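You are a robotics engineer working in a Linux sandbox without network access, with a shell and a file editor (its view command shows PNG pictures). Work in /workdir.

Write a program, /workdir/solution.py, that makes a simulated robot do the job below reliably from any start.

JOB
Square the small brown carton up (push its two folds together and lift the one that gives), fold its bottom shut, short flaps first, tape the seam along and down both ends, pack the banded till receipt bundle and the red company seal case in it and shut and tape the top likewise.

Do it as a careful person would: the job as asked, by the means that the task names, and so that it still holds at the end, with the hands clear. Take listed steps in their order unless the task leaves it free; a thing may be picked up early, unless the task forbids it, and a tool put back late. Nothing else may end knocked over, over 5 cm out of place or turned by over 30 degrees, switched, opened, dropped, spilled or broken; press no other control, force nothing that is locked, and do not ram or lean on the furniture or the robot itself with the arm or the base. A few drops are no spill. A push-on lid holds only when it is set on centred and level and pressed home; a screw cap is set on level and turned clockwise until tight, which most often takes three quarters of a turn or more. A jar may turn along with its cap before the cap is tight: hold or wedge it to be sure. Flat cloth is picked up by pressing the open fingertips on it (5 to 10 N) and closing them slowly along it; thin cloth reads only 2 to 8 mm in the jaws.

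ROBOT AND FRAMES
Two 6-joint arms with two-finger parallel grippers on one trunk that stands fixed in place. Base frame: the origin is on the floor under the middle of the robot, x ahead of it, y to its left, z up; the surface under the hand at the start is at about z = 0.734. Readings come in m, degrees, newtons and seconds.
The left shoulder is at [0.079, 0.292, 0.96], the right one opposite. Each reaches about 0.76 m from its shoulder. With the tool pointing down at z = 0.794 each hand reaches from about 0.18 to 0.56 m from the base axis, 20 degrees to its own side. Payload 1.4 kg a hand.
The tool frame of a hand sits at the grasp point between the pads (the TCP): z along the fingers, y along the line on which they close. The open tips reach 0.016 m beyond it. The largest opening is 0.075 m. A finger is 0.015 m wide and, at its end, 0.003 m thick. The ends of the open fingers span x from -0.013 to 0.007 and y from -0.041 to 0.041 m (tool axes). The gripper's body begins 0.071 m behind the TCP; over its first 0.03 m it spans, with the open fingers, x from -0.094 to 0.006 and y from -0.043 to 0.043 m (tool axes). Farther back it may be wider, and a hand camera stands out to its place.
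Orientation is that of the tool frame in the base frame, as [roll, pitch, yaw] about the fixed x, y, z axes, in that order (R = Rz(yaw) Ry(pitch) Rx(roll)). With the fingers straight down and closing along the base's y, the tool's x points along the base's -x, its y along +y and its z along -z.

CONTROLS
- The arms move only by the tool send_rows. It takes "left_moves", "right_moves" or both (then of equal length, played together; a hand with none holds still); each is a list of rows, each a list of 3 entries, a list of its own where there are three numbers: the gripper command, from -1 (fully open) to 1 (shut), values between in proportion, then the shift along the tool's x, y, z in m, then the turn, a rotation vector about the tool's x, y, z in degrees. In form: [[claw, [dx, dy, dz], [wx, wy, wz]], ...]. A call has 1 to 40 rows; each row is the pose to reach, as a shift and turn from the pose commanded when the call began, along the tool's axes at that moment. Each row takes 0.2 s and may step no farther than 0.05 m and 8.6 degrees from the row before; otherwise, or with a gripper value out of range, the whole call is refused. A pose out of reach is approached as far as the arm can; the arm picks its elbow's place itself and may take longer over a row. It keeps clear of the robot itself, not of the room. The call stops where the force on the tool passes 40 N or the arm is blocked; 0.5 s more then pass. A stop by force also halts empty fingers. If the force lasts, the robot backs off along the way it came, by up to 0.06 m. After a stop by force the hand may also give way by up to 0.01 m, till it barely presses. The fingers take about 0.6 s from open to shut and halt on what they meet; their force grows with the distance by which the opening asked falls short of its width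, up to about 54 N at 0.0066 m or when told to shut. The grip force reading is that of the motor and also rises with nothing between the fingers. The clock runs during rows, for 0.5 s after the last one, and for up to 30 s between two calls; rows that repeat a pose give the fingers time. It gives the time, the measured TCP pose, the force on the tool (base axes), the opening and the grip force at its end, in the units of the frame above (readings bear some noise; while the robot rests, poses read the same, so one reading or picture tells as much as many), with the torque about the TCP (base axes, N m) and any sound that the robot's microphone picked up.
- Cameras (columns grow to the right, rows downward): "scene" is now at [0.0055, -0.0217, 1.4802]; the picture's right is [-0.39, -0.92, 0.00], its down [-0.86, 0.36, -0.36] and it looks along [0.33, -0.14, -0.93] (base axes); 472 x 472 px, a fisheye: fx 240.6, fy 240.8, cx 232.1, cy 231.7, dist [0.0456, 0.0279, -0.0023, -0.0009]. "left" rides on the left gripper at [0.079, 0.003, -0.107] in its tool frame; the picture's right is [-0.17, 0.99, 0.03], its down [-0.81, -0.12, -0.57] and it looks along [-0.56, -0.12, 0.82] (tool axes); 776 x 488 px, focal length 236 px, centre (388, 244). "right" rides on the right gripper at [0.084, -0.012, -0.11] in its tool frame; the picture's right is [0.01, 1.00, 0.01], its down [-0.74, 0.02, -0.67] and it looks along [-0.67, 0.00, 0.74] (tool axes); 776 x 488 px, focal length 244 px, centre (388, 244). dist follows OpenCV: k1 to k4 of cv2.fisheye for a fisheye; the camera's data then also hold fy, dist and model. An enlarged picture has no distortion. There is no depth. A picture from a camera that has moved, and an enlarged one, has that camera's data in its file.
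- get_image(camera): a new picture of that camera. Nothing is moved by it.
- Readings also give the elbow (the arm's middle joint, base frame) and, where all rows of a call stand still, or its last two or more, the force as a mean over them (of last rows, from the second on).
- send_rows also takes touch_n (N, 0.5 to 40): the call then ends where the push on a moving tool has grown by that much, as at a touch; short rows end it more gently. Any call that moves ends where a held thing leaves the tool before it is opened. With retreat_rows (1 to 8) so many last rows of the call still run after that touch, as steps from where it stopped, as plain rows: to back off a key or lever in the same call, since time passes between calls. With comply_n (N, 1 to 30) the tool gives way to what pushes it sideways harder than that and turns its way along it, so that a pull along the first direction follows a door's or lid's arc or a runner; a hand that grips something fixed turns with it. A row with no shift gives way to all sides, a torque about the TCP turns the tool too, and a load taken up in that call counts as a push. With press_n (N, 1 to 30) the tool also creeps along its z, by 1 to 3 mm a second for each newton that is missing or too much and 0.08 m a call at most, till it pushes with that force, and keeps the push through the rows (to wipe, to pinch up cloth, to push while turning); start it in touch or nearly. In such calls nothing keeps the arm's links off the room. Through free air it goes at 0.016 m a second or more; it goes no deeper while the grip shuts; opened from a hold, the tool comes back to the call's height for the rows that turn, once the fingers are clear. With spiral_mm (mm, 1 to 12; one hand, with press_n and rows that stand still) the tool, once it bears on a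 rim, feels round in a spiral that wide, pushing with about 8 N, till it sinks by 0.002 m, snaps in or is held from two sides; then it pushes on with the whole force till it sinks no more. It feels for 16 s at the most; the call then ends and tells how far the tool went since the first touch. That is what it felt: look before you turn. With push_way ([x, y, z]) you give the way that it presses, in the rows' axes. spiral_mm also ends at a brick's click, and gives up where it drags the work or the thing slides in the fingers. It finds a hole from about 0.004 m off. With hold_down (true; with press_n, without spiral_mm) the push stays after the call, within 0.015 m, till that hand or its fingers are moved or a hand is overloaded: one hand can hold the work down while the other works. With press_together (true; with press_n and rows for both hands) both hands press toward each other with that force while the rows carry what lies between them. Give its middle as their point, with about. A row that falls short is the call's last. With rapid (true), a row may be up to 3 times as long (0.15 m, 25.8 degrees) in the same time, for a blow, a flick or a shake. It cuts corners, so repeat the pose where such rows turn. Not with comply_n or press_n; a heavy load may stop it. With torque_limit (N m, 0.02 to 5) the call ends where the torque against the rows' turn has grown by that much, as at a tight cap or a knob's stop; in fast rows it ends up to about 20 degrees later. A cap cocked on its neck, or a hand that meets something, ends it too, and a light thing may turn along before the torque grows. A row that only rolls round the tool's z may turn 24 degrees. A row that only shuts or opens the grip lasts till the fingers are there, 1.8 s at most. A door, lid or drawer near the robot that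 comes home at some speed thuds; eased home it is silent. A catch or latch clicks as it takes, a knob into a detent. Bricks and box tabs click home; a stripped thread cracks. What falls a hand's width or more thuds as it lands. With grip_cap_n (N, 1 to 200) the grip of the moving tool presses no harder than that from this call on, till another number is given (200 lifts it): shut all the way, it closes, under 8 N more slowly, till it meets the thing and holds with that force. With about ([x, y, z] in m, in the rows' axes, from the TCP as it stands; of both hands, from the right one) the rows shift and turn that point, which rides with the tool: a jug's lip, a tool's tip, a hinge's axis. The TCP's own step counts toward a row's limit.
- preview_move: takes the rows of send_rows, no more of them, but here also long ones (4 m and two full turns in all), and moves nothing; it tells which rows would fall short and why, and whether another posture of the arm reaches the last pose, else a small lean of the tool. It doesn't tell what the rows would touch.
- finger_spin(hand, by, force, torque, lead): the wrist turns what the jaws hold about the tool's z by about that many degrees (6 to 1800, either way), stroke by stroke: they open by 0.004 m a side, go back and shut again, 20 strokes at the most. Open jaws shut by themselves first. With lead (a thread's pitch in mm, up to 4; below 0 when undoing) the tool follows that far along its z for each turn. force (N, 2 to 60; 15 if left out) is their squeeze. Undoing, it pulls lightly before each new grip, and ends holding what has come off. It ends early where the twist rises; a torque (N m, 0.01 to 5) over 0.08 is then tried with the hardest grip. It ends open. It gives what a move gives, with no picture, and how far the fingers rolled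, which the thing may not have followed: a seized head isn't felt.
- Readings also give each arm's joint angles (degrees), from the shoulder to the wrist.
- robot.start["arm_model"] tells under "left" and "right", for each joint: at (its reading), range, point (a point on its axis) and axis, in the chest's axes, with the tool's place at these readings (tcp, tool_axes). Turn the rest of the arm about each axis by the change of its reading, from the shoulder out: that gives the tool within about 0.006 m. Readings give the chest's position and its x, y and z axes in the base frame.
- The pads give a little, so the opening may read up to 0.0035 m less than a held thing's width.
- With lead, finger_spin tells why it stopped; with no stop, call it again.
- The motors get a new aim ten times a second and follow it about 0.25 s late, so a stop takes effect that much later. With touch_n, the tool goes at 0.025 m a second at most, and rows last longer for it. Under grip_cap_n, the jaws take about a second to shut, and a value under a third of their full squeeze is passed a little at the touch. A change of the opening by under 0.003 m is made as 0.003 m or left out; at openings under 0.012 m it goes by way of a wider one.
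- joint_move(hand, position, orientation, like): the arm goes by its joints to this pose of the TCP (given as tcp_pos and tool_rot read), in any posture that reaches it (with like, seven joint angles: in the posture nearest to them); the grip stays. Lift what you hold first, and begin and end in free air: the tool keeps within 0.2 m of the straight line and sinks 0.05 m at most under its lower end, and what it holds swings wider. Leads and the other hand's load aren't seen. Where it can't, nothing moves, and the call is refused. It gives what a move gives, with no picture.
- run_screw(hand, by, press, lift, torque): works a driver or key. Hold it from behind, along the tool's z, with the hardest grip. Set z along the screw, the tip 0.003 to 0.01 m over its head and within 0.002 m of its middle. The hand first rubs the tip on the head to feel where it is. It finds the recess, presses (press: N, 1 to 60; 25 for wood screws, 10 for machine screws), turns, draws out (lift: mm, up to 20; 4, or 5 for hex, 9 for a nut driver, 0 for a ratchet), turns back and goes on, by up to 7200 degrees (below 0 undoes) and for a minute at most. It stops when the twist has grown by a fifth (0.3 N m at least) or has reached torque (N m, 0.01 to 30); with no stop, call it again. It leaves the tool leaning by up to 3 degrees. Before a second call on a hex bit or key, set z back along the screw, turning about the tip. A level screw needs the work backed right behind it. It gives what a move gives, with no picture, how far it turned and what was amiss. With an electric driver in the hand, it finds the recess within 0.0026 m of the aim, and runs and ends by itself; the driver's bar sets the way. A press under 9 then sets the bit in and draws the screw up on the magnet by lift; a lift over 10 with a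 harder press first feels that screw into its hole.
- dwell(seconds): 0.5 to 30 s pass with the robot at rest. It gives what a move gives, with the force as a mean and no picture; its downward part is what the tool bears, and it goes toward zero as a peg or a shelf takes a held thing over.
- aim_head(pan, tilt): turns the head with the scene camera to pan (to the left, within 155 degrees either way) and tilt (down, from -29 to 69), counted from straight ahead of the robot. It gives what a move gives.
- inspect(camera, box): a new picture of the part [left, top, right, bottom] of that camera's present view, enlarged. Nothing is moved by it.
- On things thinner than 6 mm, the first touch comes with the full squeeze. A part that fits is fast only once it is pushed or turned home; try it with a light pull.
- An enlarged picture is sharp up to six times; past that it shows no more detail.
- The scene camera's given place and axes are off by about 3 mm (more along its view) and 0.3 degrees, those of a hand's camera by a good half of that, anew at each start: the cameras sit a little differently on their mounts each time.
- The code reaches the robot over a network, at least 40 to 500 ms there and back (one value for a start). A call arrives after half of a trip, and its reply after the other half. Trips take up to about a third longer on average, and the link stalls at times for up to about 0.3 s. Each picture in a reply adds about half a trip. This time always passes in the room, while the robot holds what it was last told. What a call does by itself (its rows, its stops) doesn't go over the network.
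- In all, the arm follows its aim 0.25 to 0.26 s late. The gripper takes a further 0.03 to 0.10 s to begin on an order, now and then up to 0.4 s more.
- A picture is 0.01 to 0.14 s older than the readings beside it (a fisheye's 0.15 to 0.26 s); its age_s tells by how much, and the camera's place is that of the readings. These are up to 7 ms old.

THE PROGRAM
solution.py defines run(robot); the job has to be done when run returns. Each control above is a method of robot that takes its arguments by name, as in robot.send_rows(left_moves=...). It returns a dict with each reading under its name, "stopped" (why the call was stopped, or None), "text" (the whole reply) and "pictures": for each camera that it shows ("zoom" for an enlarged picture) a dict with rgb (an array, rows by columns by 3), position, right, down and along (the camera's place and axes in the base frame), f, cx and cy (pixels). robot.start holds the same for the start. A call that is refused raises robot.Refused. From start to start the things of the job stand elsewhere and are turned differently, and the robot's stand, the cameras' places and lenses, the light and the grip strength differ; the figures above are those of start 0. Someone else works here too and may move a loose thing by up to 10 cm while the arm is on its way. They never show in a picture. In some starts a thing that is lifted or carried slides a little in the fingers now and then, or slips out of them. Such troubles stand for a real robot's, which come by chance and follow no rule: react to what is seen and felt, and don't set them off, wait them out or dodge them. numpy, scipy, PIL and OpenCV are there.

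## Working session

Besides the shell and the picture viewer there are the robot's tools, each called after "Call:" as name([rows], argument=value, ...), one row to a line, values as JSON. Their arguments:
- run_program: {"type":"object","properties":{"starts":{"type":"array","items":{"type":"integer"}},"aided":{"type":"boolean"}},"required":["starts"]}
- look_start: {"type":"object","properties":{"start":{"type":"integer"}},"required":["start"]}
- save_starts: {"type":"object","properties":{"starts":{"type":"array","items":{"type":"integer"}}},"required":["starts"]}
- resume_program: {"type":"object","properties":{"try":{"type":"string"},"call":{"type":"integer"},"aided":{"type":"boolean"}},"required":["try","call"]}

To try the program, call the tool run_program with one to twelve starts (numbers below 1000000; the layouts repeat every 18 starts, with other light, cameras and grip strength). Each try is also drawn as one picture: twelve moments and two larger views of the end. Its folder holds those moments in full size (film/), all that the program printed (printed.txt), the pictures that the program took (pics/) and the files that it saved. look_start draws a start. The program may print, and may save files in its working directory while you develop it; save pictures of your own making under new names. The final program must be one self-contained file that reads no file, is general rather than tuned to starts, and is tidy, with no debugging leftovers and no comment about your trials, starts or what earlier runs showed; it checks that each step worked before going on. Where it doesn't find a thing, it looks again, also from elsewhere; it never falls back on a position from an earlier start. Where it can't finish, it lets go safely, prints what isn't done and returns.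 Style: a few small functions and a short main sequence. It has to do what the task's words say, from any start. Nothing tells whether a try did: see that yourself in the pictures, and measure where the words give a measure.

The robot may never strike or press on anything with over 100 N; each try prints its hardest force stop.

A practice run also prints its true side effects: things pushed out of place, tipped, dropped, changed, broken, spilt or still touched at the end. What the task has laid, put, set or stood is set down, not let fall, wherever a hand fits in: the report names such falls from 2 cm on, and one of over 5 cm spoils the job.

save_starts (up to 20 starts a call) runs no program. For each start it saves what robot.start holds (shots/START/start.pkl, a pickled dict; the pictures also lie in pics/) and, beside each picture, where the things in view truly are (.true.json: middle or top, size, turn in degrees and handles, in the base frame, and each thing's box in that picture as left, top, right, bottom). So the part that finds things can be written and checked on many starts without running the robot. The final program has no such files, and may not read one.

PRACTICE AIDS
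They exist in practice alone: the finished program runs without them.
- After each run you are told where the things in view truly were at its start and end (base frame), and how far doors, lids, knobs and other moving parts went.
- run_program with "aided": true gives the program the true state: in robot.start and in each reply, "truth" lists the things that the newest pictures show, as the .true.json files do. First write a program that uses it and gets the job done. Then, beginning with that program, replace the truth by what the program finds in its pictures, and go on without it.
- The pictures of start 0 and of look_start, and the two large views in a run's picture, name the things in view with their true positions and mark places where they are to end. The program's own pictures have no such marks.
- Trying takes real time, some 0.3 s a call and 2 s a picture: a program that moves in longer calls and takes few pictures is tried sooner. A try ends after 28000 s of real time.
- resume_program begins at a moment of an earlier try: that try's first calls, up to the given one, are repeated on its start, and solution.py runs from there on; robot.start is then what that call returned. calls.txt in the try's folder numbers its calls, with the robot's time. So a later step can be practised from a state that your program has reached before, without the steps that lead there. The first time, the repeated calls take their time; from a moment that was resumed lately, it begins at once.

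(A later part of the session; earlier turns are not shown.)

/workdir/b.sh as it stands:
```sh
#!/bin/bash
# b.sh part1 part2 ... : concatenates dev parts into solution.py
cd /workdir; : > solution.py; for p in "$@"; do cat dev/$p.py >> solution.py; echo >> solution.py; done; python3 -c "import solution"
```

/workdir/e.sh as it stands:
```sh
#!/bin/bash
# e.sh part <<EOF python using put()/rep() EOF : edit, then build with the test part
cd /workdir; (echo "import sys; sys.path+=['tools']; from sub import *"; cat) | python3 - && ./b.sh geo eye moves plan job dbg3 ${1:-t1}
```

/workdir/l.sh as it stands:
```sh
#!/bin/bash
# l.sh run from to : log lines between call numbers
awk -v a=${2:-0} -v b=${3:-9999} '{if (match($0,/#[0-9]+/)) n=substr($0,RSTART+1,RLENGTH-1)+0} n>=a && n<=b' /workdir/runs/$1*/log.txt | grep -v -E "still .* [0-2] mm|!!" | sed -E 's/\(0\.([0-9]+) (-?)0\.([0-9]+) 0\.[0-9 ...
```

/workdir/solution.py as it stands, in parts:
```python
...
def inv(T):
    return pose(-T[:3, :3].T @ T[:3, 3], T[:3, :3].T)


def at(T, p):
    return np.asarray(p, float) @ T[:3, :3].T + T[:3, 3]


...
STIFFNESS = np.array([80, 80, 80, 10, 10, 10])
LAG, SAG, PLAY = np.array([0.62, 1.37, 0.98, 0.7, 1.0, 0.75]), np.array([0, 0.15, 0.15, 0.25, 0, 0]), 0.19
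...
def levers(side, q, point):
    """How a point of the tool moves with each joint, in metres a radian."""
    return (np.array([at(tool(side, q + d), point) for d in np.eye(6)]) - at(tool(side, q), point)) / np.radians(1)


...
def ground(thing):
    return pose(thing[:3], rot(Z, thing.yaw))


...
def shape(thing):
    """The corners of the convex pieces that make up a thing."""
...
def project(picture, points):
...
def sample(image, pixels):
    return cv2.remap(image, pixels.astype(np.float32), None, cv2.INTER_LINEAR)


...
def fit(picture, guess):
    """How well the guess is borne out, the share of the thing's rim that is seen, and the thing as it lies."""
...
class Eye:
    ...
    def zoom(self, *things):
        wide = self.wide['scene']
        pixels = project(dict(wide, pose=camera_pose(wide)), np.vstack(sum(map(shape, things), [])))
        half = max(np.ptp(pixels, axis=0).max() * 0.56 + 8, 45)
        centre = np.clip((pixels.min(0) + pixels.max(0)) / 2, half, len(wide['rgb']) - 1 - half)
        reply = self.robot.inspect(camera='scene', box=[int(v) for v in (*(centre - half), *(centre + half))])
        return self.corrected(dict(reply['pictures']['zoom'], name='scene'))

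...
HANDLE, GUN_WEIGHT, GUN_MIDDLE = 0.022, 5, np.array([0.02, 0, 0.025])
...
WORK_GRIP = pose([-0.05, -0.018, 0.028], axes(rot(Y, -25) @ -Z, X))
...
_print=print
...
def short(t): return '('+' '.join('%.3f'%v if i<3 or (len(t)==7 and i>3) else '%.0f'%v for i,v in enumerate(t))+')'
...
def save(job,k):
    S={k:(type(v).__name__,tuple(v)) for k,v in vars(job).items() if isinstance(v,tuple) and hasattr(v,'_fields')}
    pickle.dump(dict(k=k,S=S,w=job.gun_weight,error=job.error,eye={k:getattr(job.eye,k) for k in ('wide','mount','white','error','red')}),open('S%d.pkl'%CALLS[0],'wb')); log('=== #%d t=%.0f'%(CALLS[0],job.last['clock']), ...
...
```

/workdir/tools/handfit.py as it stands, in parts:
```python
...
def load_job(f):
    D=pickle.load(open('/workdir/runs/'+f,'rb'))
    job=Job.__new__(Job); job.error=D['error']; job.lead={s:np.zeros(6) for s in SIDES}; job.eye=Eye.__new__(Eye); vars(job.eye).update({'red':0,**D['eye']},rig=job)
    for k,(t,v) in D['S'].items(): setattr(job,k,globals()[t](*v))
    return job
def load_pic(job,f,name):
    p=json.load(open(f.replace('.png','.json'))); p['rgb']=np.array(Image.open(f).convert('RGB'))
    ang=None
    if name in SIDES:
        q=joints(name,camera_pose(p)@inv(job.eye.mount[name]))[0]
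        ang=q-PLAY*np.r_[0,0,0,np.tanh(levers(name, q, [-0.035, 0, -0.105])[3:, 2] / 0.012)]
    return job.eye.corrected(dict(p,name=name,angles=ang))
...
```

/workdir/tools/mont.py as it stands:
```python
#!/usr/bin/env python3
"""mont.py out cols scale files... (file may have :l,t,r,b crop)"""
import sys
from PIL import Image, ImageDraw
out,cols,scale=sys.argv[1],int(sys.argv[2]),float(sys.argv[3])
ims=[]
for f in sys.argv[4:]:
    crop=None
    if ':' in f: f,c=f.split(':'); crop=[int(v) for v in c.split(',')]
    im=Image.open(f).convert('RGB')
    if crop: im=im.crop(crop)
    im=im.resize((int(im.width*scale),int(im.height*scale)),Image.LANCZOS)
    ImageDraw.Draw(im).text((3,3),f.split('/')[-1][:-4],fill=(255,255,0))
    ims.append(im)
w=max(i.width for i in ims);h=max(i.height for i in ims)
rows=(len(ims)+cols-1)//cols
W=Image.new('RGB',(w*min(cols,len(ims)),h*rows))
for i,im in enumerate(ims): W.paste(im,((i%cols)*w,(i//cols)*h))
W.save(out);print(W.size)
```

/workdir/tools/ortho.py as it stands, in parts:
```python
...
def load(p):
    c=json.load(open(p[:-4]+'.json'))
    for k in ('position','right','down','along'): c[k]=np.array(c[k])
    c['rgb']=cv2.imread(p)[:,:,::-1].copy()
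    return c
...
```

```bash
cd /workdir && ./l.sh 087_start3 270 430 | grep -E "lane|heard" | cut -c1-90| tr '\n' ' '; echo; cat tools/roller.py tools/tips.py; grep -n -E "^ *(13[0-9]|24[5-9]) " runs/087_start3/calls.txt | cut -c1-100; ls runs/087_start3/pics/*png | sed 's/.*\///' | sed -n 30,75p | tr '\n' ' '
```

```text
 lane [ 0.66 -0.04 -0.06 0.05 0.04 0.05 0. 0.57 0.78 0.78 0.79 0.79 0.81 0.82 0.83 0.83 0.  heard rip, rip  heard rip  heard rip  heard snap  lane [ 0.62 -0.04 0.01 0.04 0.06 0.03 0.04 0.57 0.76 0.81 0.81 0.78 0.82 0.81 0.82 0.81 0  heard rip, rip  heard rip  heard rip  heard snap  lane [ 0.67 -0.03 0. 0.09 0.09 0.06 0.04 0.54 0.77 0.78 0.77 0.79 0.8 0.83 0.8 0.79 0.87   heard rip, rip  heard snap  lane [ 0.63 -0.03 -0.02 0.06 0.08 0.01 0.03 0.56 0.76 0.79 0.78 0.79 0.81 0.82 0.83 0.86  
import sys; sys.path[:0]=['/workdir','/workdir/tools']
from solution import *
from solution import _print
# roller.py run from to x y ztop yaw weight
J=pickle.load(open(glob.glob('runs/%s*/J.pkl'%sys.argv[1])[0],'rb')); x,y,z,yaw,W=map(float,sys.argv[4:9]); R=rot(Z,yaw); M=inv(pose([x,y,z],R))
for n,s,b,c,r,lead,st,F,op,goal,wh in J:
    if s=='right' and int(sys.argv[2])<=n<=int(sys.argv[3]):
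        L=levers(s,r,at(inv(WORK_GRIP),ROLLER))@R; tau=STIFFNESS*np.radians(c+SAG-r)-levers(s,r,at(inv(WORK_GRIP),GUN_MIDDLE))@(Z*W)
        fr=STIFFNESS*np.radians(LAG); mv=np.clip((r-b)/.3,-1,1); tau2=tau-fr*mv; w=1/(fr*(1-.7*abs(mv)))
        f=np.linalg.lstsq(L*w[:,None],tau2*w,rcond=None)[0]; G=M@wh@inv(WORK_GRIP)
        _print(n,(at(G,ROLLER)*1000).round().astype(int),'slope %.0f'%np.degrees(np.arctan2(-G[2,0],G[0,0])),'F',f.round().astype(int),'op%.1f'%(op*1e3),end=' | ' if n%2 else '\n')
import sys; sys.path[:0]=['/workdir','/workdir/tools']
from solution import *
from solution import _print
# tips.py run from to x y z yaw : fingertips in that frame, with force from joint deflection
J=pickle.load(open(glob.glob('runs/%s*/J.pkl'%sys.argv[1])[0],'rb')); x,y,z,yaw=map(float,sys.argv[4:8]); R=rot(Z,yaw); M=inv(pose([x,y,z],R))
for n,s,b,c,r,lead,st,F,op,goal,wh in J:
    if int(sys.argv[2])<=n<=int(sys.argv[3]):
        L=levers(s,r,Z*TIP)@R; tau=STIFFNESS*np.radians(c+SAG-r)
        fr=STIFFNESS*np.radians(LAG); mv=np.clip((r-b)/.3,-1,1); tau2=tau-fr*mv; w=1/(fr*(1-.7*abs(mv)))
        f=np.linalg.lstsq(L*w[:,None],tau2*w,rcond=None)[0]
        _print(n,s[0],st[-2],'q',r.round().astype(int),'tip',(at(M@wh,Z*TIP)*1000).round(1),'goal',(at(M@goal,Z*TIP)*1000).round().astype(int),'z',(M@wh)[:3,2].round(2),'F',f.round().astype(int),'op%.1f'%(op*1e3))
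130:130 312.5 s send_rows
131:131 312.7 s inspect
132:132 317.4 s send_rows
133:133 317.6 s inspect
134:134 319.9 s send_rows
135:135 321.4 s send_rows
136:136 326.2 s send_rows
137:137 327.1 s joint_move
138:138 328.1 s joint_move
139:139 329.6 s send_rows
245:245 607.5 s send_rows
246:246 613.5 s send_rows
247:247 613.8 s inspect
248:248 614.4 s inspect
249:249 614.9 s inspect
088_zoom.png 091_zoom.png 105_zoom.png 106_zoom.png 108_zoom.png 112_zoom.png 114_zoom.png 125_zoom.png 126_zoom.png 129_zoom.png 138_zoom.png 139_zoom.png 142_zoom.png 151_zoom.png 152_zoom.png 154_zoom.png 162_zoom.png 165_zoom.png 178_zoom.png 180_zoom.png 188_zoom.png 190_zoom.png 205_zoom.png 207_zoom.png 215_zoom.png 217_zoom.png 219_zoom.png 228_zoom.png 230_zoom.png 245_zoom.png 246_zoom.png 248_zoom.png 256_zoom.png 260_left.png 262_zoom.png 265_right.png 291_zoom.png 292_zoom.png 293_zoom.png 294_zoom.png 296_zoom.png 304_zoom.png 307_left.png 310_zoom.png 313_right.png 338_zoom.png 
```

```bash
cd /workdir && python3 tools/roller.py 087_start3 222 240 .432 -.14 .9015 -54 5.0; echo;  python3 tools/roller.py 087_start3 266 284 .444 -.136 .9015 -53 5.3; echo; python3 tools/tips.py 087_start3 132 137 .444 -.123 .722 -45; cd runs/087_start3/pics; /workdir/tools/mont.py /tmp/m.png 3 1 152_zoom.png 154_zoom.png 162_zoom.png 165_zoom.png 178_zoom.png 292_zoom.png
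```

```text
222 [156   8  40] slope 74 F [ 0  0 -1] op21.8
225 [128   8 -54] slope 91 F [ 0 -1  0] op21.8 | 226 [122   8 -15] slope 92 F [-5 -1 -1] op21.8
227 [110   8  21] slope 89 F [ 0  2 -4] op21.8 | 228 [64 -4  7] slope 88 F [ 0  1 -6] op21.8
231 [-50  -5   6] slope 52 F [ 0  1 -7] op21.8 | 232 [-88 -10   7] slope 41 F [ 0  0 -5] op21.8
233 [-118   -4  -10] slope 33 F [ 4  4 -5] op21.8 | 234 [-116   -8  -12] slope 33 F [11  8 -4] op21.8
235 [-119   -2  -13] slope 31 F [ 5  4 -7] op21.8 | 236 [-117    7  -14] slope 40 F [  9   2 -13] op21.8
237 [-113   26   -8] slope 60 F [ 3  2 -9] op21.8 | 238 [-136    2  -46] slope 60 F [ 1  1 -3] op21.8
239 [158   7  33] slope 74 F [-1 -2  1] op21.8 | 
266 [158   6  37] slope 74 F [ 0 -1 -1] op21.8
269 [127   6 -53] slope 91 F [ 0 -1  0] op21.8 | 270 [121   6 -15] slope 91 F [-5 -2  1] op21.8
271 [107   6  25] slope 89 F [ 0  2 -4] op21.8 | 272 [62 -7  8] slope 88 F [ 0  0 -6] op21.8
275 [-53  -8   5] slope 52 F [ 1  1 -8] op21.8 | 276 [-93 -12   6] slope 41 F [ 0  0 -5] op21.8
277 [-120   -6   -8] slope 33 F [ 4  3 -5] op21.8 | 278 [-118   -9   -9] slope 32 F [6 2 0] op21.8
279 [-121   -5  -26] slope 33 F [ 1  0 -1] op21.8 | 280 [-120   -3  -47] slope 42 F [ 5  0 -4] op21.8
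281 [-122    3  -45] slope 61 F [ 3  0 -3] op21.8 | 282 [-142   -3  -50] slope 61 F [ 1  0 -2] op21.8
283 [160   6  32] slope 74 F [-1 -1  0] op21.8 | 
132 r swing q [ -5  21  79  46  43 -29] tip [141.5 -21.2 289.9] goal [143 -22 292] z [-0.14  0.77 -0.62] F [ 0 -1  1] op49.4
134 r crease q [ -3  19  98  28  42 -27] tip [122.2 -21.7 222.8] goal [122 -20 226] z [-0.14  0.77 -0.62] F [0 0 1] op49.4
135 r take q [ -3  18  98  27  41 -26] tip [124.9 -22.1 222.1] goal [122 -20 226] z [-0.11  0.77 -0.63] F [-1 -1  1] op2.6
(1416, 944)
```

View /tmp/m.png

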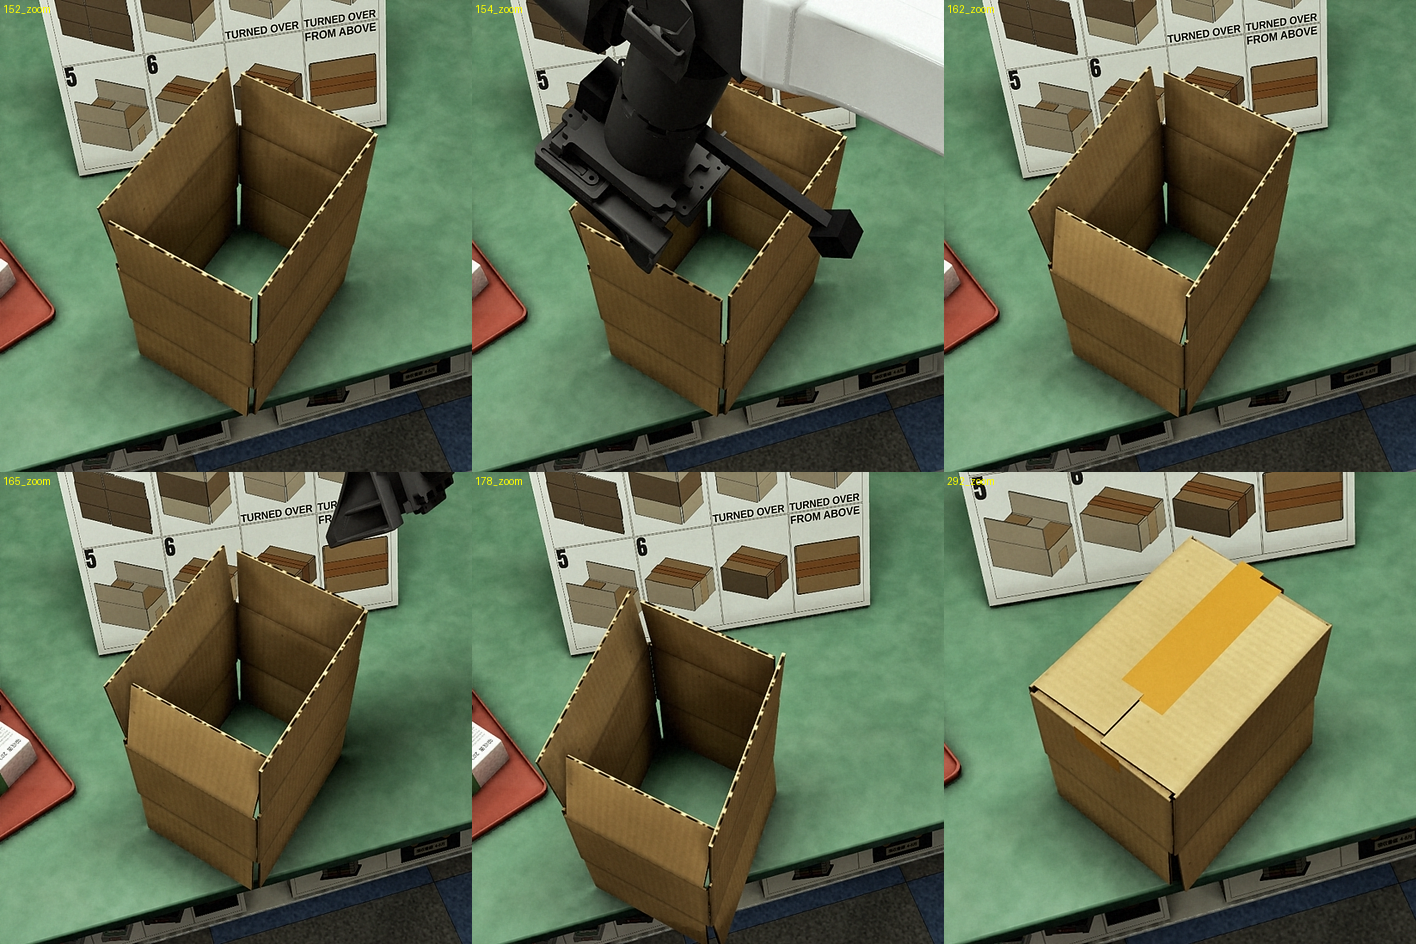

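```bash
cd /workdir && ./l.sh 087_start5 105 222 | cut -c1-200; echo ---6; ./l.sh 087_start6 60 390 | grep -v -E "weight|heard|grip" | cut -c1-150
```

```text
 #107 see 0.76 (442 -178 -105 90 60 0 0 0 0 0) | RW=60
=== #107 t=255 2 stand
 #108 see 0.84 (441 -178 -105 90 60 0 0 0 0 0) | RW=60
 #118 see 0.85 (431 -151 -44 0 53 -0 0 -8 1 0) | 
=== #118 t=285 3 make_true
 #119 see 0.86 (431 -151 -44 0 53 -0 1 -7 1 0) | 
 #129 see 0.82 (418 -133 -47 0 89 1 2 -6 1 0) | 
=== #129 t=319 4 fold_short_flaps
 #130 see 0.81 (419 -133 -47 0 89 0 2 -6 1 0) | 
 #139 see 0.84 (425 -124 -44 0 85 1 2 -6 19 0) | 
 #148 see 0.84 (424 -133 -45 0 82 1 19 -6 19 0) | 
 tips [-92. -24. 22.] [ 92. -23. 14.] aim [-98. -23. 14.] lead [-0. -1. -1.] [-0. 0. 0.]
=== #162 t=402 5 fold_long_flaps
 #163 see 0.77 (421 -130 -47 0 87 -1 91 -8 82 0) | 
 #172 see 0.80 (430 -137 -44 0 87 -1 91 10 73 0) | 
 #181 see 0.83 (424 -131 -47 0 89 11 90 6 71 0) | FBF=11
 tips [-50. -2. 20.] [-23. -22. 53.] aim [-20. 27. 53.] lead [-1. -3. -1.] [-6. 3. 1.]
=== #195 t=490 6 tape_seam
 #196 see 0.92 (436 -598 30) | ([0.438, -0.6, 0.764], 29.0, 0)
 #197 see 0.69 (437 -064 -46 0 86 9 88 31 79 0) | 
 weight 5.0 r e[-11 -1 -26] F[ 0 1 -8]
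 weight 5.2 r e[-11 -1 -27] F[ 0 -1 -9]
 #210 hand 0.72 (441 -064 -46 0 88 10 88 42 79 0) [3. 3. 0.] l e[ 1 0 -2] F[ 8 -8 4] BBF=43 FBF=8 LBF=87 RBF=90 RW=88 [ 0.44 -0.064 0.862] y-46.0
 #212 hand 0.62 (418 -079 -41 0 87 8 87 34 89 0) [ -2. -24. 0.] l e[ 42 -29 54] F[-2 1 18] BBF=43 FBF=8 LBF=93 RBF=90 RW=88 [ 0.42 -0.08 0.862] y-41.0
#219 use_gun: the flaps are not both down
---6
 survey 0.87 (482 -280 -115) {'left': array([-0.341, 2.981, -2.128, 2.707, 1.279, -1.093, 0.003, 0.003, 0.004]), 'right': array([ 0.857, 0.522, 0.45 ,
 #67 see 0.85 (519 -582 20) | 
 #68 see 1.00 (482 -280 -115 90 2 0 0 0 0 0) | 
 place 1 (425 -170 -50)
 place -1 (415 -250 -110)
 place 3 (460 -640 20)
 #69 see 0.85 (519 -582 20) | 
 #85 see 0.88 (455 -640 20) | 
=== #85 t=183 1 square_up
 #86 see 1.00 (482 -279 -115 90 2 0 0 0 0 0) | 
 #91 see 1.00 (451 -262 -104 90 2 0 0 0 0 0) | 
 #96 see 1.00 (434 -262 -114 90 2 0 0 0 0 0) | BW=178 [ 0.44 -0.264 0.742] y-114.0 t0
 #101 see 0.99 (425 -255 -111 90 2 0 0 0 0 0) | BW=178 [ 0.431 -0.256 0.742] y-111.0 t0
 square 13 [-188. -11. -5.] [167. -6. 53.] span 360 lag 33
 square 15 [-187. -11. -5.] [166. -9. 54.] span 357 lag 38
 square 17 [-186. -11. -5.] [161. -11. 57.] span 352 lag 38
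 #113 see 0.85 (431 -261 -113 90 54 0 0 0 0 0) | RW=54 [ 0.438 -0.263 0.801] y-113.0 t0
=== #113 t=264 2 stand
 #114 see 0.92 (432 -261 -113 90 54 0 0 0 0 0) | RW=54 [ 0.438 -0.263 0.801] y-113.0 t0
 #124 see 0.87 (437 -195 -46 0 52 0 -0 -7 2 0) | 
=== #124 t=293 3 make_true
 #125 see 0.85 (437 -195 -46 0 52 0 -0 -7 2 0) | 
 #135 see 0.87 (423 -172 -50 0 89 2 2 -7 -0 0) | 
=== #135 t=326 4 fold_short_flaps
 #136 see 0.83 (423 -173 -50 0 89 1 2 -6 -0 0) | 
 #145 see 0.80 (431 -160 -44 0 84 -0 2 -6 18 0) | 
 #154 see 0.85 (420 -173 -48 0 82 -0 20 -6 17 0) | 
 #156 still 0.54 7 mm 0
 tips [-105. -23. 14.] [ 92. -21. 16.] aim [-98. -23. 14.] lead [-0. -0. -1.] [-0. 0. 0.]
=== #171 t=414 5 fold_long_flaps
 #172 see 0.83 (416 -171 -51 0 87 -0 91 -8 98 0) | 
 #181 see 0.85 (427 -169 -49 0 87 -1 90 17 87 0) | 
 #190 see 0.88 (425 -170 -50 0 87 17 91 17 87 0) | FBF=17
 tips [-19. 21. 50.] [-26. -24. 52.] aim [-18. 27. 53.] lead [ 1. -2. -0.] [-1. 3. 1.]
=== #204 t=496 6 tape_seam
 #205 see 0.88 (454 -640 21) | 
 #206 see 0.93 (425 -174 -52 0 87 48 89 46 87 0) | FBF=47
 #219 hand 0.68 (426 -178 -52 0 89 49 89 45 82 0) [ 4. -2. 0.] l e[-1 0 -1] F[ 5 -4 4] BBF=47 FBF=47 LBF=90 RBF=90 RW=87 [ 0.431 -0.174 0.863] y-52.0
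 #221 hand 0.57 (426 -176 -51 0 87 52 90 39 87 0) [ 2. -0. 0.] l e[ 48 -66 85] F[ 0 1 17] BBF=89 FBF=90 LBF=90 RBF=90 RW=87 [ 0.432 -0.176 0.863] y-52
 #247 see 0.93 (436 -180 -49 0 87 88 91 86 90 0) | FBF=90
 lane [ 0.9 -0.01 -0.02 0.74 0.77 0.8 0.84 0.86 0.83 0.85 0.89 0.88 0.94 0.94 0.89 0.91 1. 0.98 1. 1.04 1. 1. 1.01]
 #249 see 0.91 (455 -636 20) | 
 #250 see 0.92 (436 -180 -49 0 87 83 91 86 90 0) | FBF=90
 #263 hand 0.75 (436 -185 -49 0 89 87 91 87 90 0) [ 3. -3. 0.] l e[-1 0 0] F[ 4 -4 5] BBF=90 FBF=90 LBF=90 RBF=90 RW=88 [ 0.442 -0.181 0.863] y-50.0
 #265 hand 0.61 (435 -181 -49 0 87 82 92 86 90 0) [ 0. -1. 0.] l e[ 41 -61 86] F[-2 3 18] BBF=90 FBF=90 LBF=90 RBF=90 RW=88 [ 0.44 -0.182 0.863] y-50.
 #291 see 0.92 (443 -186 -47 0 87 82 92 86 90 0) | FBF=90
 lane [ 1.04 -0.05 -0.01 0.72 0.8 0.8 0.82 0.82 0.88 0.87 0.91 0.91 0.93 0.98 0.91 0.96 0.98 1. 1.05 1.02 1.05 1.06 1.05]
 #293 see 0.90 (465 -633 20) | 
 #294 see 0.91 (443 -185 -47 0 87 82 92 86 90 0) | FBF=90
 #307 hand 0.74 (443 -191 -47 0 89 81 92 88 90 0) [ 4. -4. 0.] l e[0 0 0] F[1 0 3] BBF=90 FBF=90 LBF=90 RBF=90 RW=88 [ 0.448 -0.187 0.863] y-48.0
 #309 hand 0.56 (443 -186 -47 0 87 82 92 86 90 0) [-0. -1. 0.] l e[ 51 -77 103] F[-2 1 18] BBF=90 FBF=90 LBF=90 RBF=90 RW=88 [ 0.448 -0.187 0.863] y-4
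 #335 see 0.88 (456 -195 -45 0 87 82 92 87 90 0) | FBF=90
 lane [ 1.02 -0. -0.06 0.76 0.82 0.86 0.84 0.88 0.9 0.91 0.93 0.94 0.95 0.95 0.95 0.97 1. 1.04 1.01 1.06 1.05 1.02 1.06]
 #337 see 0.88 (460 -635 21) | 
 #338 see 0.88 (456 -195 -45 0 87 82 93 87 90 0) | FBF=90
 #351 hand 0.80 (455 -200 -45 0 89 89 93 89 90 0) [ 3. -4. 0.] l e[ 0 1 -1] F[1 1 3] BBF=90 FBF=90 LBF=90 RBF=90 RW=88 [ 0.461 -0.196 0.863] y-45.0
 #353 hand 0.50 (455 -195 -44 0 87 82 93 87 90 0) [-0. -0. 0.] l e[ 52 -76 106] F[-1 2 18] BBF=90 FBF=90 LBF=90 RBF=90 RW=88 [ 0.461 -0.197 0.863] y-4
 #379 see 0.88 (456 -195 -45 0 87 83 93 87 90 0) | FBF=90
 lane [1.1 0.99 1.11 0.75 0.82 0.83 0.86 0.91 0.89 0.93 0.93 0.93 0.96 0.97 0.97 0.97 1.03 1. 1.03 1.05 1.04 1.04 1.08]
 lane [0.66 0.6 0.62]
=== #384 t=1001 7 turn_over
 #385 see 0.91 (456 -195 -45 0 87 83 94 87 90 0) | FBF=90
#385 lay_down: a place is out of reach
```

```bash
cd /workdir && ./l.sh 087_start17 60 460 | grep -v -E "weight|heard|grip|square 1" | cut -c1-130 | tail -62
```

```text
=== #121 t=264 3 make_true
 #122 see 0.84 (417 -197 -50 0 54 1 -0 -9 1 0) | 
 #132 see 0.87 (408 -182 -53 0 90 1 2 -8 -1 0) | 
=== #132 t=296 4 fold_short_flaps
 #133 see 0.87 (408 -182 -53 0 90 1 2 -8 -1 0) | 
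 #142 see 0.85 (419 -171 -48 0 86 2 2 -8 17 0) | 
 #151 see 0.89 (414 -183 -50 0 83 1 19 -8 17 0) | RBF=18
 #153 still 0.53 12 mm 1
 tips [-97. -22. 14.] [ 98. -23. 14.] aim [-98. -23. 14.] lead [ 1. -1. -2.] [0. 1. 1.]
=== #168 t=378 5 fold_long_flaps
 #169 see 0.90 (410 -179 -47 0 87 -1 90 -8 96 0) | RBF=98
 #178 see 0.89 (416 -186 -53 0 88 -0 90 17 89 0) | RBF=88
 #190 see 0.90 (413 -183 -53 0 88 18 88 17 88 0) | FBF=17 RBF=86
 tips [-21. 22. 51.] [-24. -22. 54.] aim [-20. 27. 53.] lead [1. 0. 0.] [0. 0. 1.]
=== #204 t=471 6 tape_seam
 #205 see 0.91 (420 -669 10) | ([0.425, -0.667, 0.763], 10.0, 0)
 #206 see 0.91 (413 -180 -51 0 87 45 88 48 89 0) | FBF=43 RBF=89
 #219 hand 0.75 (418 -180 -51 0 88 46 88 49 87 0) [3. 4. 0.] l e[-2 0 2] F[ 3 -3 4] BBF=48 FBF=43 LBF=89 RBF=89 RW=87 [ 0.418 -0.1
 #221 hand 0.50 (413 -181 -51 0 87 47 88 49 89 0) [ 1. -0. 0.] l e[ 50 -63 84] F[ 0 0 16] BBF=89 FBF=90 LBF=90 RBF=90 RW=87 [ 0.41
 #247 see 0.91 (412 -180 -52 0 87 88 90 85 90 0) | FBF=90 RBF=90
 lane [0.53 0.49 0.49 0.44 0.5 0.51 0.52 0.54 0.57 0.58 0.58 0.62 0.61 0.65 0.64 0.65 0.67 0.66 0.69 0.7 0.7 0.69 0.73]
 lane [0.95 0.91 0.82]
=== #252 t=600 7 turn_over
 #253 see 0.94 (412 -180 -52 0 87 84 91 85 90 0) | FBF=90 RBF=90
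 #260 see 0.73 (411 -264 -100 90 90 0 0 0 0 90) | FBF=90 RBF=90 RW=87
=== #260 t=624 8 stand
 #261 see 0.74 (411 -264 -100 90 90 0 0 0 0 90) | RW=87
 #271 see 0.93 (407 -181 -53 0 90 1 -1 -12 -4 90) | BW=93 [ 0.416 -0.18 0.786] y-53.0
=== #271 t=652 9 pack_goods
 #277 see 0.92 (563 048 19 0.123 0.054 0.042) | ([0.571, 0.051, 0.758], 19.0, 0)
 place 5 (410 270 0)
 #281 still 0.46 5 mm 6
 #294 see 0.69 (413 262 179 0.123 0.054 0.042) | ([0.42, 0.268, 0.754], -1.0, 0)
 #295 see 0.92 (407 -181 -52 0 90 1 -1 -12 -5 90) | BW=93 [ 0.416 -0.18 0.786] y-53.0
 #307 see 0.92 (399 -164 -49 0 90 1 -1 -12 -5 90) | BW=93 [ 0.407 -0.164 0.786] y-50.0
 lane 0.38
 #311 see 0.89 (558 129 35 0.086 0.030 0.027) | ([0.567, 0.133, 0.751], -145.0, 0)
 place 5 (410 270 0)
 #315 still 0.28 41 mm 1
 #328 see 1.00 (410 269 -0 0.081 0.025 0.025) | ([0.414, 0.272, 0.747], -180.0, 0)
 #329 see 0.90 (399 -164 -49 0 90 1 -1 -12 -5 90) | BW=93 [ 0.407 -0.164 0.786] y-50.0
 #341 see 0.91 (399 -164 -49 0 90 0 -1 -12 -4 90) | BW=93 [ 0.407 -0.164 0.786] y-50.0
 lane 0.6
=== #342 t=792 10 fold_short_flaps
 #343 see 0.91 (399 -164 -49 0 90 1 -1 -12 -5 90) | BW=93 [ 0.407 -0.164 0.786] y-50.0
 #352 see 0.92 (411 -182 -55 0 90 0 -1 -12 20 90) | BW=93 [ 0.419 -0.181 0.786] y-55.0
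 #361 see 0.91 (417 -177 -56 0 90 1 17 -12 20 90) | BW=93 [ 0.425 -0.176 0.786] y-56.0
 tips [-78. -22. 32.] [101. -21. 15.] aim [-95. -22. 14.] lead [ 6. 0. -1.] [1. 1. 0.]
=== #375 t=865 11 fold_long_flaps
 #376 see 0.89 (415 -175 -56 0 90 1 89 -12 90 90) | BW=93 [ 0.423 -0.174 0.786] y-56.0
 #385 see 0.88 (422 -192 -45 0 90 2 88 2 90 90) | BW=88 [ 0.429 -0.189 0.786] y-45.0
 #387 still 0.40 3 mm 0
 #394 see 0.90 (423 -186 -57 0 90 2 87 1 90 90) | BW=92 [ 0.431 -0.184 0.786] y-57.0
 tips [-11. 45. 70.] [-27. -43. 49.] aim [-22. 27. 53.] lead [ 2. -6. -4.] [-6. 3. 2.]
#407 fold: the flaps have not gone all the way
 #414 see 0.98 (461 -181 -61 0 90 3 85 -1 90 90) | 
 tips [-20. 45. 73.] [-25. -43. 49.] aim [-22. 27. 53.] lead [ 1. -6. -2.] [-6. 4. 2.]
#427 fold: the flaps have not gone all the way
 #434 see 0.90 (501 -179 -54 0 90 3 84 0 90 90) | 
 tips [-13. 44. 77.] [-26. -41. 48.] aim [-22. 27. 53.] lead [ 3. -6. -3.] [-6. 5. 2.]
#447 fold: the flaps have not gone all the way
#453 TROUBLE in 11 fold_long_flaps 3 tries have failed
```

```bash
cd /workdir && python3 tools/roller.py 087_start6 231 238 .426 -.176 .917 -52 5.0; echo; python3 tools/roller.py 087_start6 275 282 .435 -.181 .917 -49 5.0; echo; python3 tools/roller.py 087_start6 319 326 .443 -.186 .917 -47 5.0;  echo; python3 tools/roller.py 087_start6 363 370 .455 -.195 .917 -45 5.0; echo; python3 tools/roller.py 087_start17 231 238 .413 -.181 .914 -51 5.0; echo; grep -E "grip|weight" runs/087_start6/log.txt | tail -4;  grep -E "grip|weight" runs/087_start17/log.txt | tail -2; grep -h " survey" runs/087_start{6,17}/log.txt | cut -c1-50
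```

```text
231 [-50  -4   5] slope 52 F [  1   2 -10] op21.8 | 232 [-91  -9   5] slope 41 F [-1  0 -5] op21.8
233 [-123   -1  -13] slope 33 F [ 4  3 -5] op21.8 | 234 [-121   -4  -15] slope 33 F [6 3 0] op21.8
235 [-123    1  -15] slope 32 F [ 6  5 -7] op21.8 | 236 [-111    6  -15] slope 38 F [  7   1 -12] op21.8
237 [-109   30   -7] slope 59 F [  4   3 -10] op21.8 | 238 [-139    5  -50] slope 60 F [ 1  1 -2] op21.8

275 [-53  -5  10] slope 54 F [ 1  2 -9] op21.8 | 276 [-96 -12  10] slope 41 F [-1  0 -5] op21.8
277 [-129   -2  -11] slope 33 F [ 5  2 -5] op21.8 | 278 [-127   -5  -11] slope 33 F [ 8  3 -2] op21.8
279 [-128   -1  -12] slope 31 F [ 7  4 -8] op21.8 | 280 [-118    5  -12] slope 38 F [  9   2 -13] op21.8
281 [-113   29   -1] slope 59 F [  4   3 -10] op21.8 | 282 [-144    7  -40] slope 61 F [ 1  1 -4] op21.8

319 [-57 -16   7] slope 54 F [  3   3 -11] op21.8 | 320 [-96 -20   7] slope 41 F [-2 -1 -4] op21.8
321 [-126  -12  -11] slope 33 F [ 6  4 -6] op21.8 | 322 [-124  -15  -13] slope 33 F [ 7  3 -1] op21.8
323 [-125  -10  -14] slope 32 F [ 8  5 -8] op21.8 | 324 [-109   -7  -15] slope 37 F [  8   1 -12] op21.8
325 [-106   19   -7] slope 58 F [  4   3 -10] op21.8 | 326 [-138   -9  -53] slope 60 F [ 0 -1 -1] op21.8

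363 [-54  -9   5] slope 54 F [ 1  1 -7] op21.8 | 364 [-93 -12   4] slope 41 F [ 1  1 -6] op21.8
365 [-123   -2  -13] slope 33 F [ 5  3 -6] op21.8 | 366 [-120   -5  -13] slope 33 F [ 7  2 -1] op21.8
367 [-123   -3  -30] slope 34 F [ 3  2 -1] op21.8 | 368 [-121    3  -53] slope 42 F [ 6  1 -4] op21.8
369 [-124    7  -50] slope 61 F [ 4  0 -2] op21.8 | 370 [-142    0  -53] slope 61 F [ 0  0 -1] op21.8

231 [-51  -5   7] slope 53 F [  1   2 -10] op21.7 | 232 [-92 -10   7] slope 41 F [-1  0 -4] op21.7
233 [-121   -1   -9] slope 33 F [ 4  2 -5] op21.7 | 234 [-118    0   -7] slope 32 F [ 5  0 -1] op21.7
235 [-123   -1  -25] slope 33 F [ 4  4 -2] op21.7 | 236 [-120    5  -46] slope 41 F [ 5 -1 -4] op21.7
237 [-125   10  -46] slope 61 F [ 4  0 -2] op21.7 | 238 [-144    0  -55] slope 61 F [ 0 -1  0] op21.7

   grip -1.2 -1.8 4.9 1.00 true [-0.  1. 28.] droop 4.2
   weight 4.8 r e[-15   2 -29] F[ 0  0 -8]
   weight 5.0 r e[-14   1 -30] F[ 0 -1 -9]
   grip 1.4 -1.4 2.0 1.00 true [-3.  1. 31.] droop 1.2
   weight 5.3 r e[-13   5 -32] F[ 0  1 -9]
   grip 0.9 -0.5 1.4 1.00 true [-5. -5. 26.] droop 0.6
 survey 0.87 (0.482 -0.280 0.731 -115) {'left': ar
 survey 0.88 (0.465 -0.289 0.733 -129) {'left': ar
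```

View /workdir/runs/087_start6/film.png

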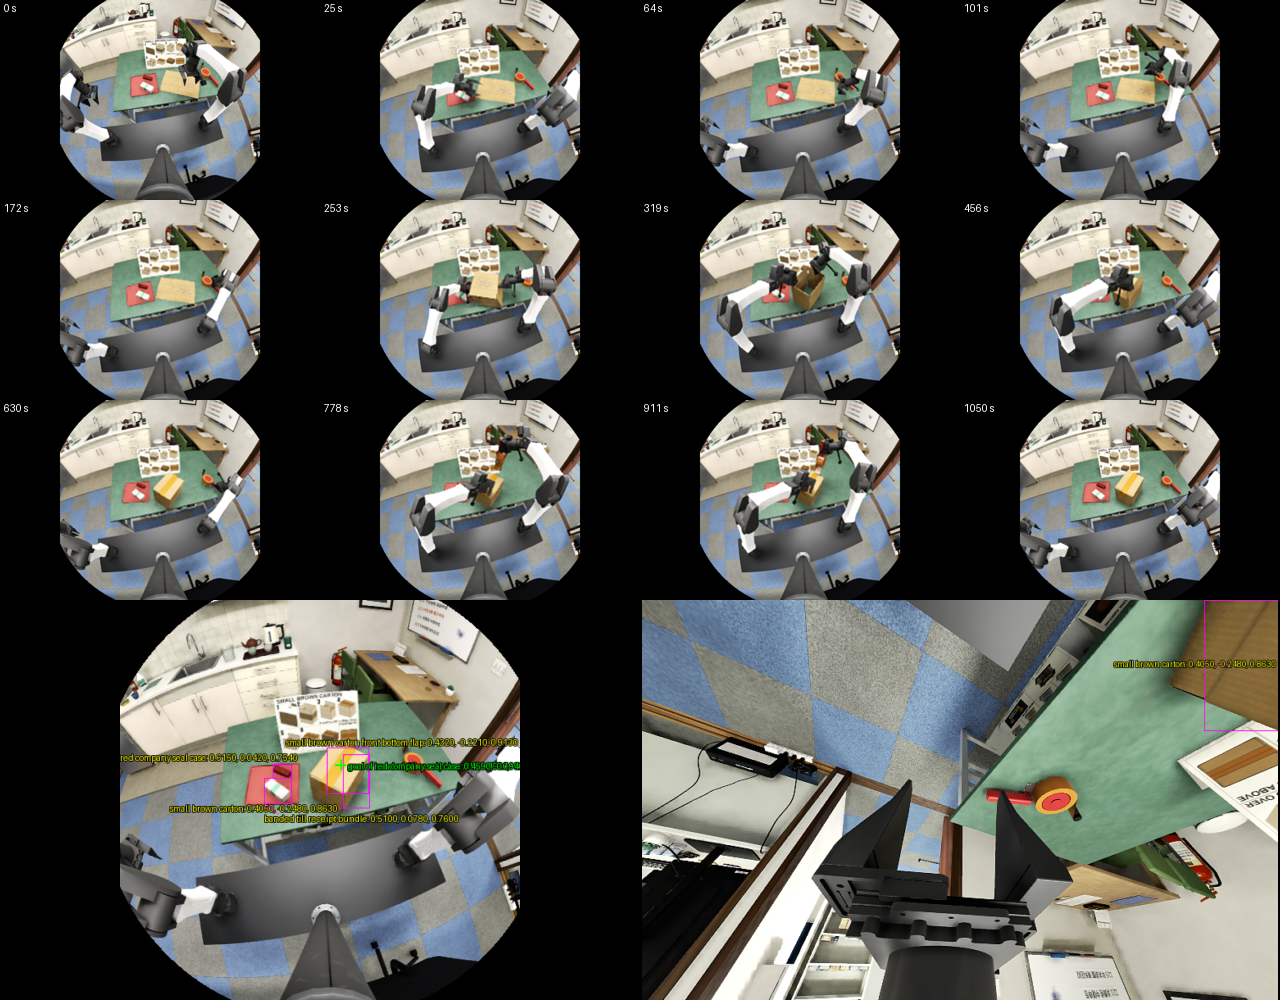

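```bash
cd /workdir && cat > tools/defl.py <<'E'
import sys; sys.path[:0]=['/workdir','/workdir/tools']
from solution import *
from solution import _print
J=pickle.load(open(glob.glob('runs/%s*/J.pkl'%sys.argv[1])[0],'rb')); W=float(sys.argv[4]) if len(sys.argv)>4 else 0
for n,s,b,c,r,lead,st,F,op,goal,wh in J:
    if int(sys.argv[2])<=n<=int(sys.argv[3]):
        d=c+SAG-r-(np.degrees(levers(s,r,at(inv(WORK_GRIP),GUN_MIDDLE))@(Z*W)/STIFFNESS) if s=='right' else 0)
        _print(n,s[0],'q',r.round().astype(int),'defl',d.round(1),'lead',(lead/LAG).round().astype(int),'op%.1f'%(op*1e3))
E
python3 tools/defl.py 087_start6 230 238 5; python3 tools/defl.py 087_start6 365 370 5; echo; python3 tools/defl.py 087_start3 276 281 5.2
```

```text
230 l q [-33  43  72  30 -54  52] defl [ 0.1  7.1  4.5  8.5  9.7 -0.6] lead [ 1  1  1  1  1 -1] op12.5
231 r q [ 58 -21 122  11 -34 -27] defl [0.5 2.5 2.7 4.1 2.5 4.1] lead [ 1  1 -1 -1 -1 -1] op21.8
232 r q [ 75  -9 120   8 -54 -28] defl [ 0.8  1.9  0.1 -0.1  2.9  3.7] lead [ 1  1 -1 -1 -1 -1] op21.8
233 r q [ 83   2 122  -6 -64 -33] defl [-0.7 -0.7  1.8  0.2  1.2  0.6] lead [-1 -1  1  0  1  1] op21.8
234 r q [ 83   2 122  -5 -64 -32] defl [-1.6 -0.5  2.2  3.9 -4.5 -4. ] lead [-1 -1  1  1 -1 -1] op21.8
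235 r q [ 83   3 124 -10 -64 -35] defl [-1.3 -0.2  2.2  0.5  1.7  2. ] lead [-1 -1  1 -1  1 -1] op21.8
236 r q [ 80  -4 127 -11 -60 -33] defl [-2.8  1.8  4.   6.9 -0.1  4.9] lead [-1 -1  1  1  1  1] op21.8
237 r q [ 64 -20 127  -2 -39 -21] defl [-1.4  1.7  2.1  8.4  0.   1.8] lead [-1 -1 -1  1  1  1] op21.8
238 r q [ 68 -15 125   5 -39 -14] defl [0.3 0.8 0.1 2.  1.2 0.9] lead [ 1  1 -1  1  1  1] op21.8
365 r q [ 80 -12 136 -14 -55 -41] defl [-0.7 -0.1  1.5  1.6  0.8  0.7] lead [-1 -1  1  1  1  1] op21.8
366 r q [ 80 -12 136 -13 -55 -40] defl [-1.6  0.1  2.1  3.5 -5.  -3.8] lead [-1 -1  1  1 -1 -1] op21.8
367 r q [ 80 -10 138 -17 -55 -40] defl [-0.5 -0.2  1.6 -0.5  0.4 -1.3] lead [-1 -1  1 -1  1 -1] op21.8
368 r q [ 74 -14 141 -17 -48 -34] defl [-1.7 -0.3  2.4  5.7 -2.4 -2.4] lead [-1 -1  1  1  1  1] op21.8
369 r q [ 55 -27 135   0 -21 -24] defl [-1.5  0.1 -0.5  4.  -3.3 -3.1] lead [-1 -1 -1  1  1  1] op21.8
370 r q [ 59 -25 133   4 -23 -22] defl [ 0.2  1.2 -0.9  2.  -0.5  0.7] lead [ 1  0 -1  1  1  1] op21.8

276 r q [ 77  -1 116   3 -55 -30] defl [ 0.7  1.9 -0.1  0.2  2.3  3.5] lead [ 1  1 -1 -1 -1 -1] op21.8
277 r q [ 84  11 116 -10 -65 -36] defl [-0.5 -1.1  1.6  0.3  1.5  1.1] lead [-1 -1  1  0  1  1] op21.8
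278 r q [ 84  11 116  -9 -65 -36] defl [-1.6 -0.7  2.1  4.  -4.2 -3.4] lead [-1 -1  1  1 -1 -1] op21.8
279 r q [ 84  12 118 -14 -64 -36] defl [-0.6 -1.5  1.4  0.1  1.3 -0.4] lead [-1 -1  1 -1  1 -1] op21.8
280 r q [ 80   7 123 -14 -59 -29] defl [-1.9 -0.1  2.2  6.  -1.9 -1.7] lead [-1 -1  1  1  1  1] op21.8
281 r q [ 68  -8 125  -4 -40 -18] defl [-1.8 -0.5  1.2  5.1 -1.8 -2.4] lead [-1 -1  0  1  1  1] op21.8
```

```bash
cd /workdir && cat > /tmp/g1.py <<'E'
import sys; sys.path[:0]=['/workdir','/workdir/tools']
from handfit import *
from solution import _print
ims=[]
def top(p,G,z):
    g=np.stack(np.meshgrid(np.arange(.06,.18,.0002),np.arange(.02,-.08,-.0002)),-1)
    im=sample(p['rgb'],project(p,at(G,np.dstack([g,np.full(g.shape[:2],z)])))); im=(255*(im/255)**.5).astype(np.uint8)
    cv2.circle(im,(int((.1415-.06)/.0002),int((.02+.051)/.0002)),60,(255,0,0),1); return im
job=load_job('087_start6/S204.pkl')
for f in sorted(glob.glob('runs/087_start6/pics/*zoom.png')):
    if not 240<int(f.split('/')[-1][:3])<250: continue
    p=load_pic(job,f,'scene'); s,sh,g=fit(p,job.gun)
    if sh>.8: _print(f,short(g)); ims.append(top(p,ground(g),.05)); ims.append(cv2.resize(p['rgb'],(500,500))); break
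f=sorted(glob.glob('runs/087_start6/pics/*right.png'))[-2]; p=load_pic(job,f,'right'); p['pose']=WORK_GRIP@job.eye.mount['right']; ims.append(top(p,np.eye(4),.05))
Image.fromarray(np.hstack(ims)).save('/tmp/m.png')
E
python3 /tmp/g1.py
```

```text
runs/087_start6/pics/243_zoom.png (0.454 -0.640 0.731 21)
```

View /tmp/m.png

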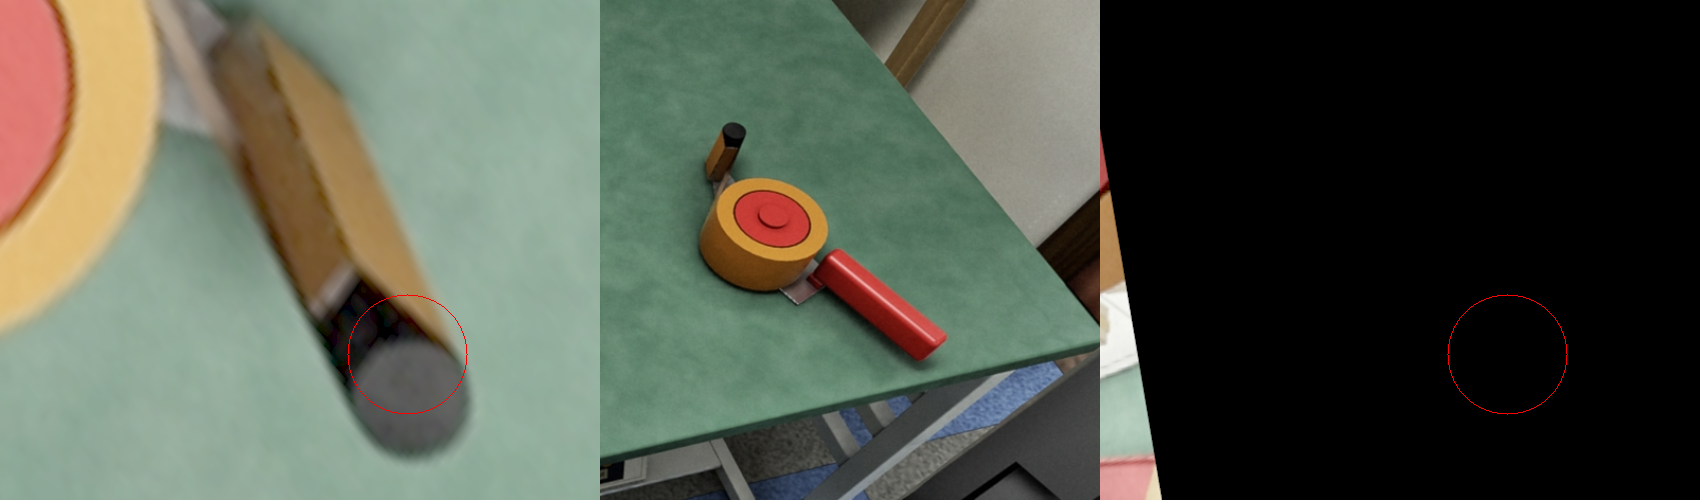

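```bash
cd /workdir && cat > dev/t2.py <<'E'
def run(robot):
    r=robot.get_image(camera='left'); _print([(t['name'],t['centre'],t.get('handles'),t.get('yaw'),t.get('tilt')) for t in r['truth'] if 'gun' in t['name'] or 'wall' in t['name']])
    robot.inspect(camera='scene',box=[170,150,290,270])
E
./e.sh t2 </dev/null
```

```text
(no output)
```

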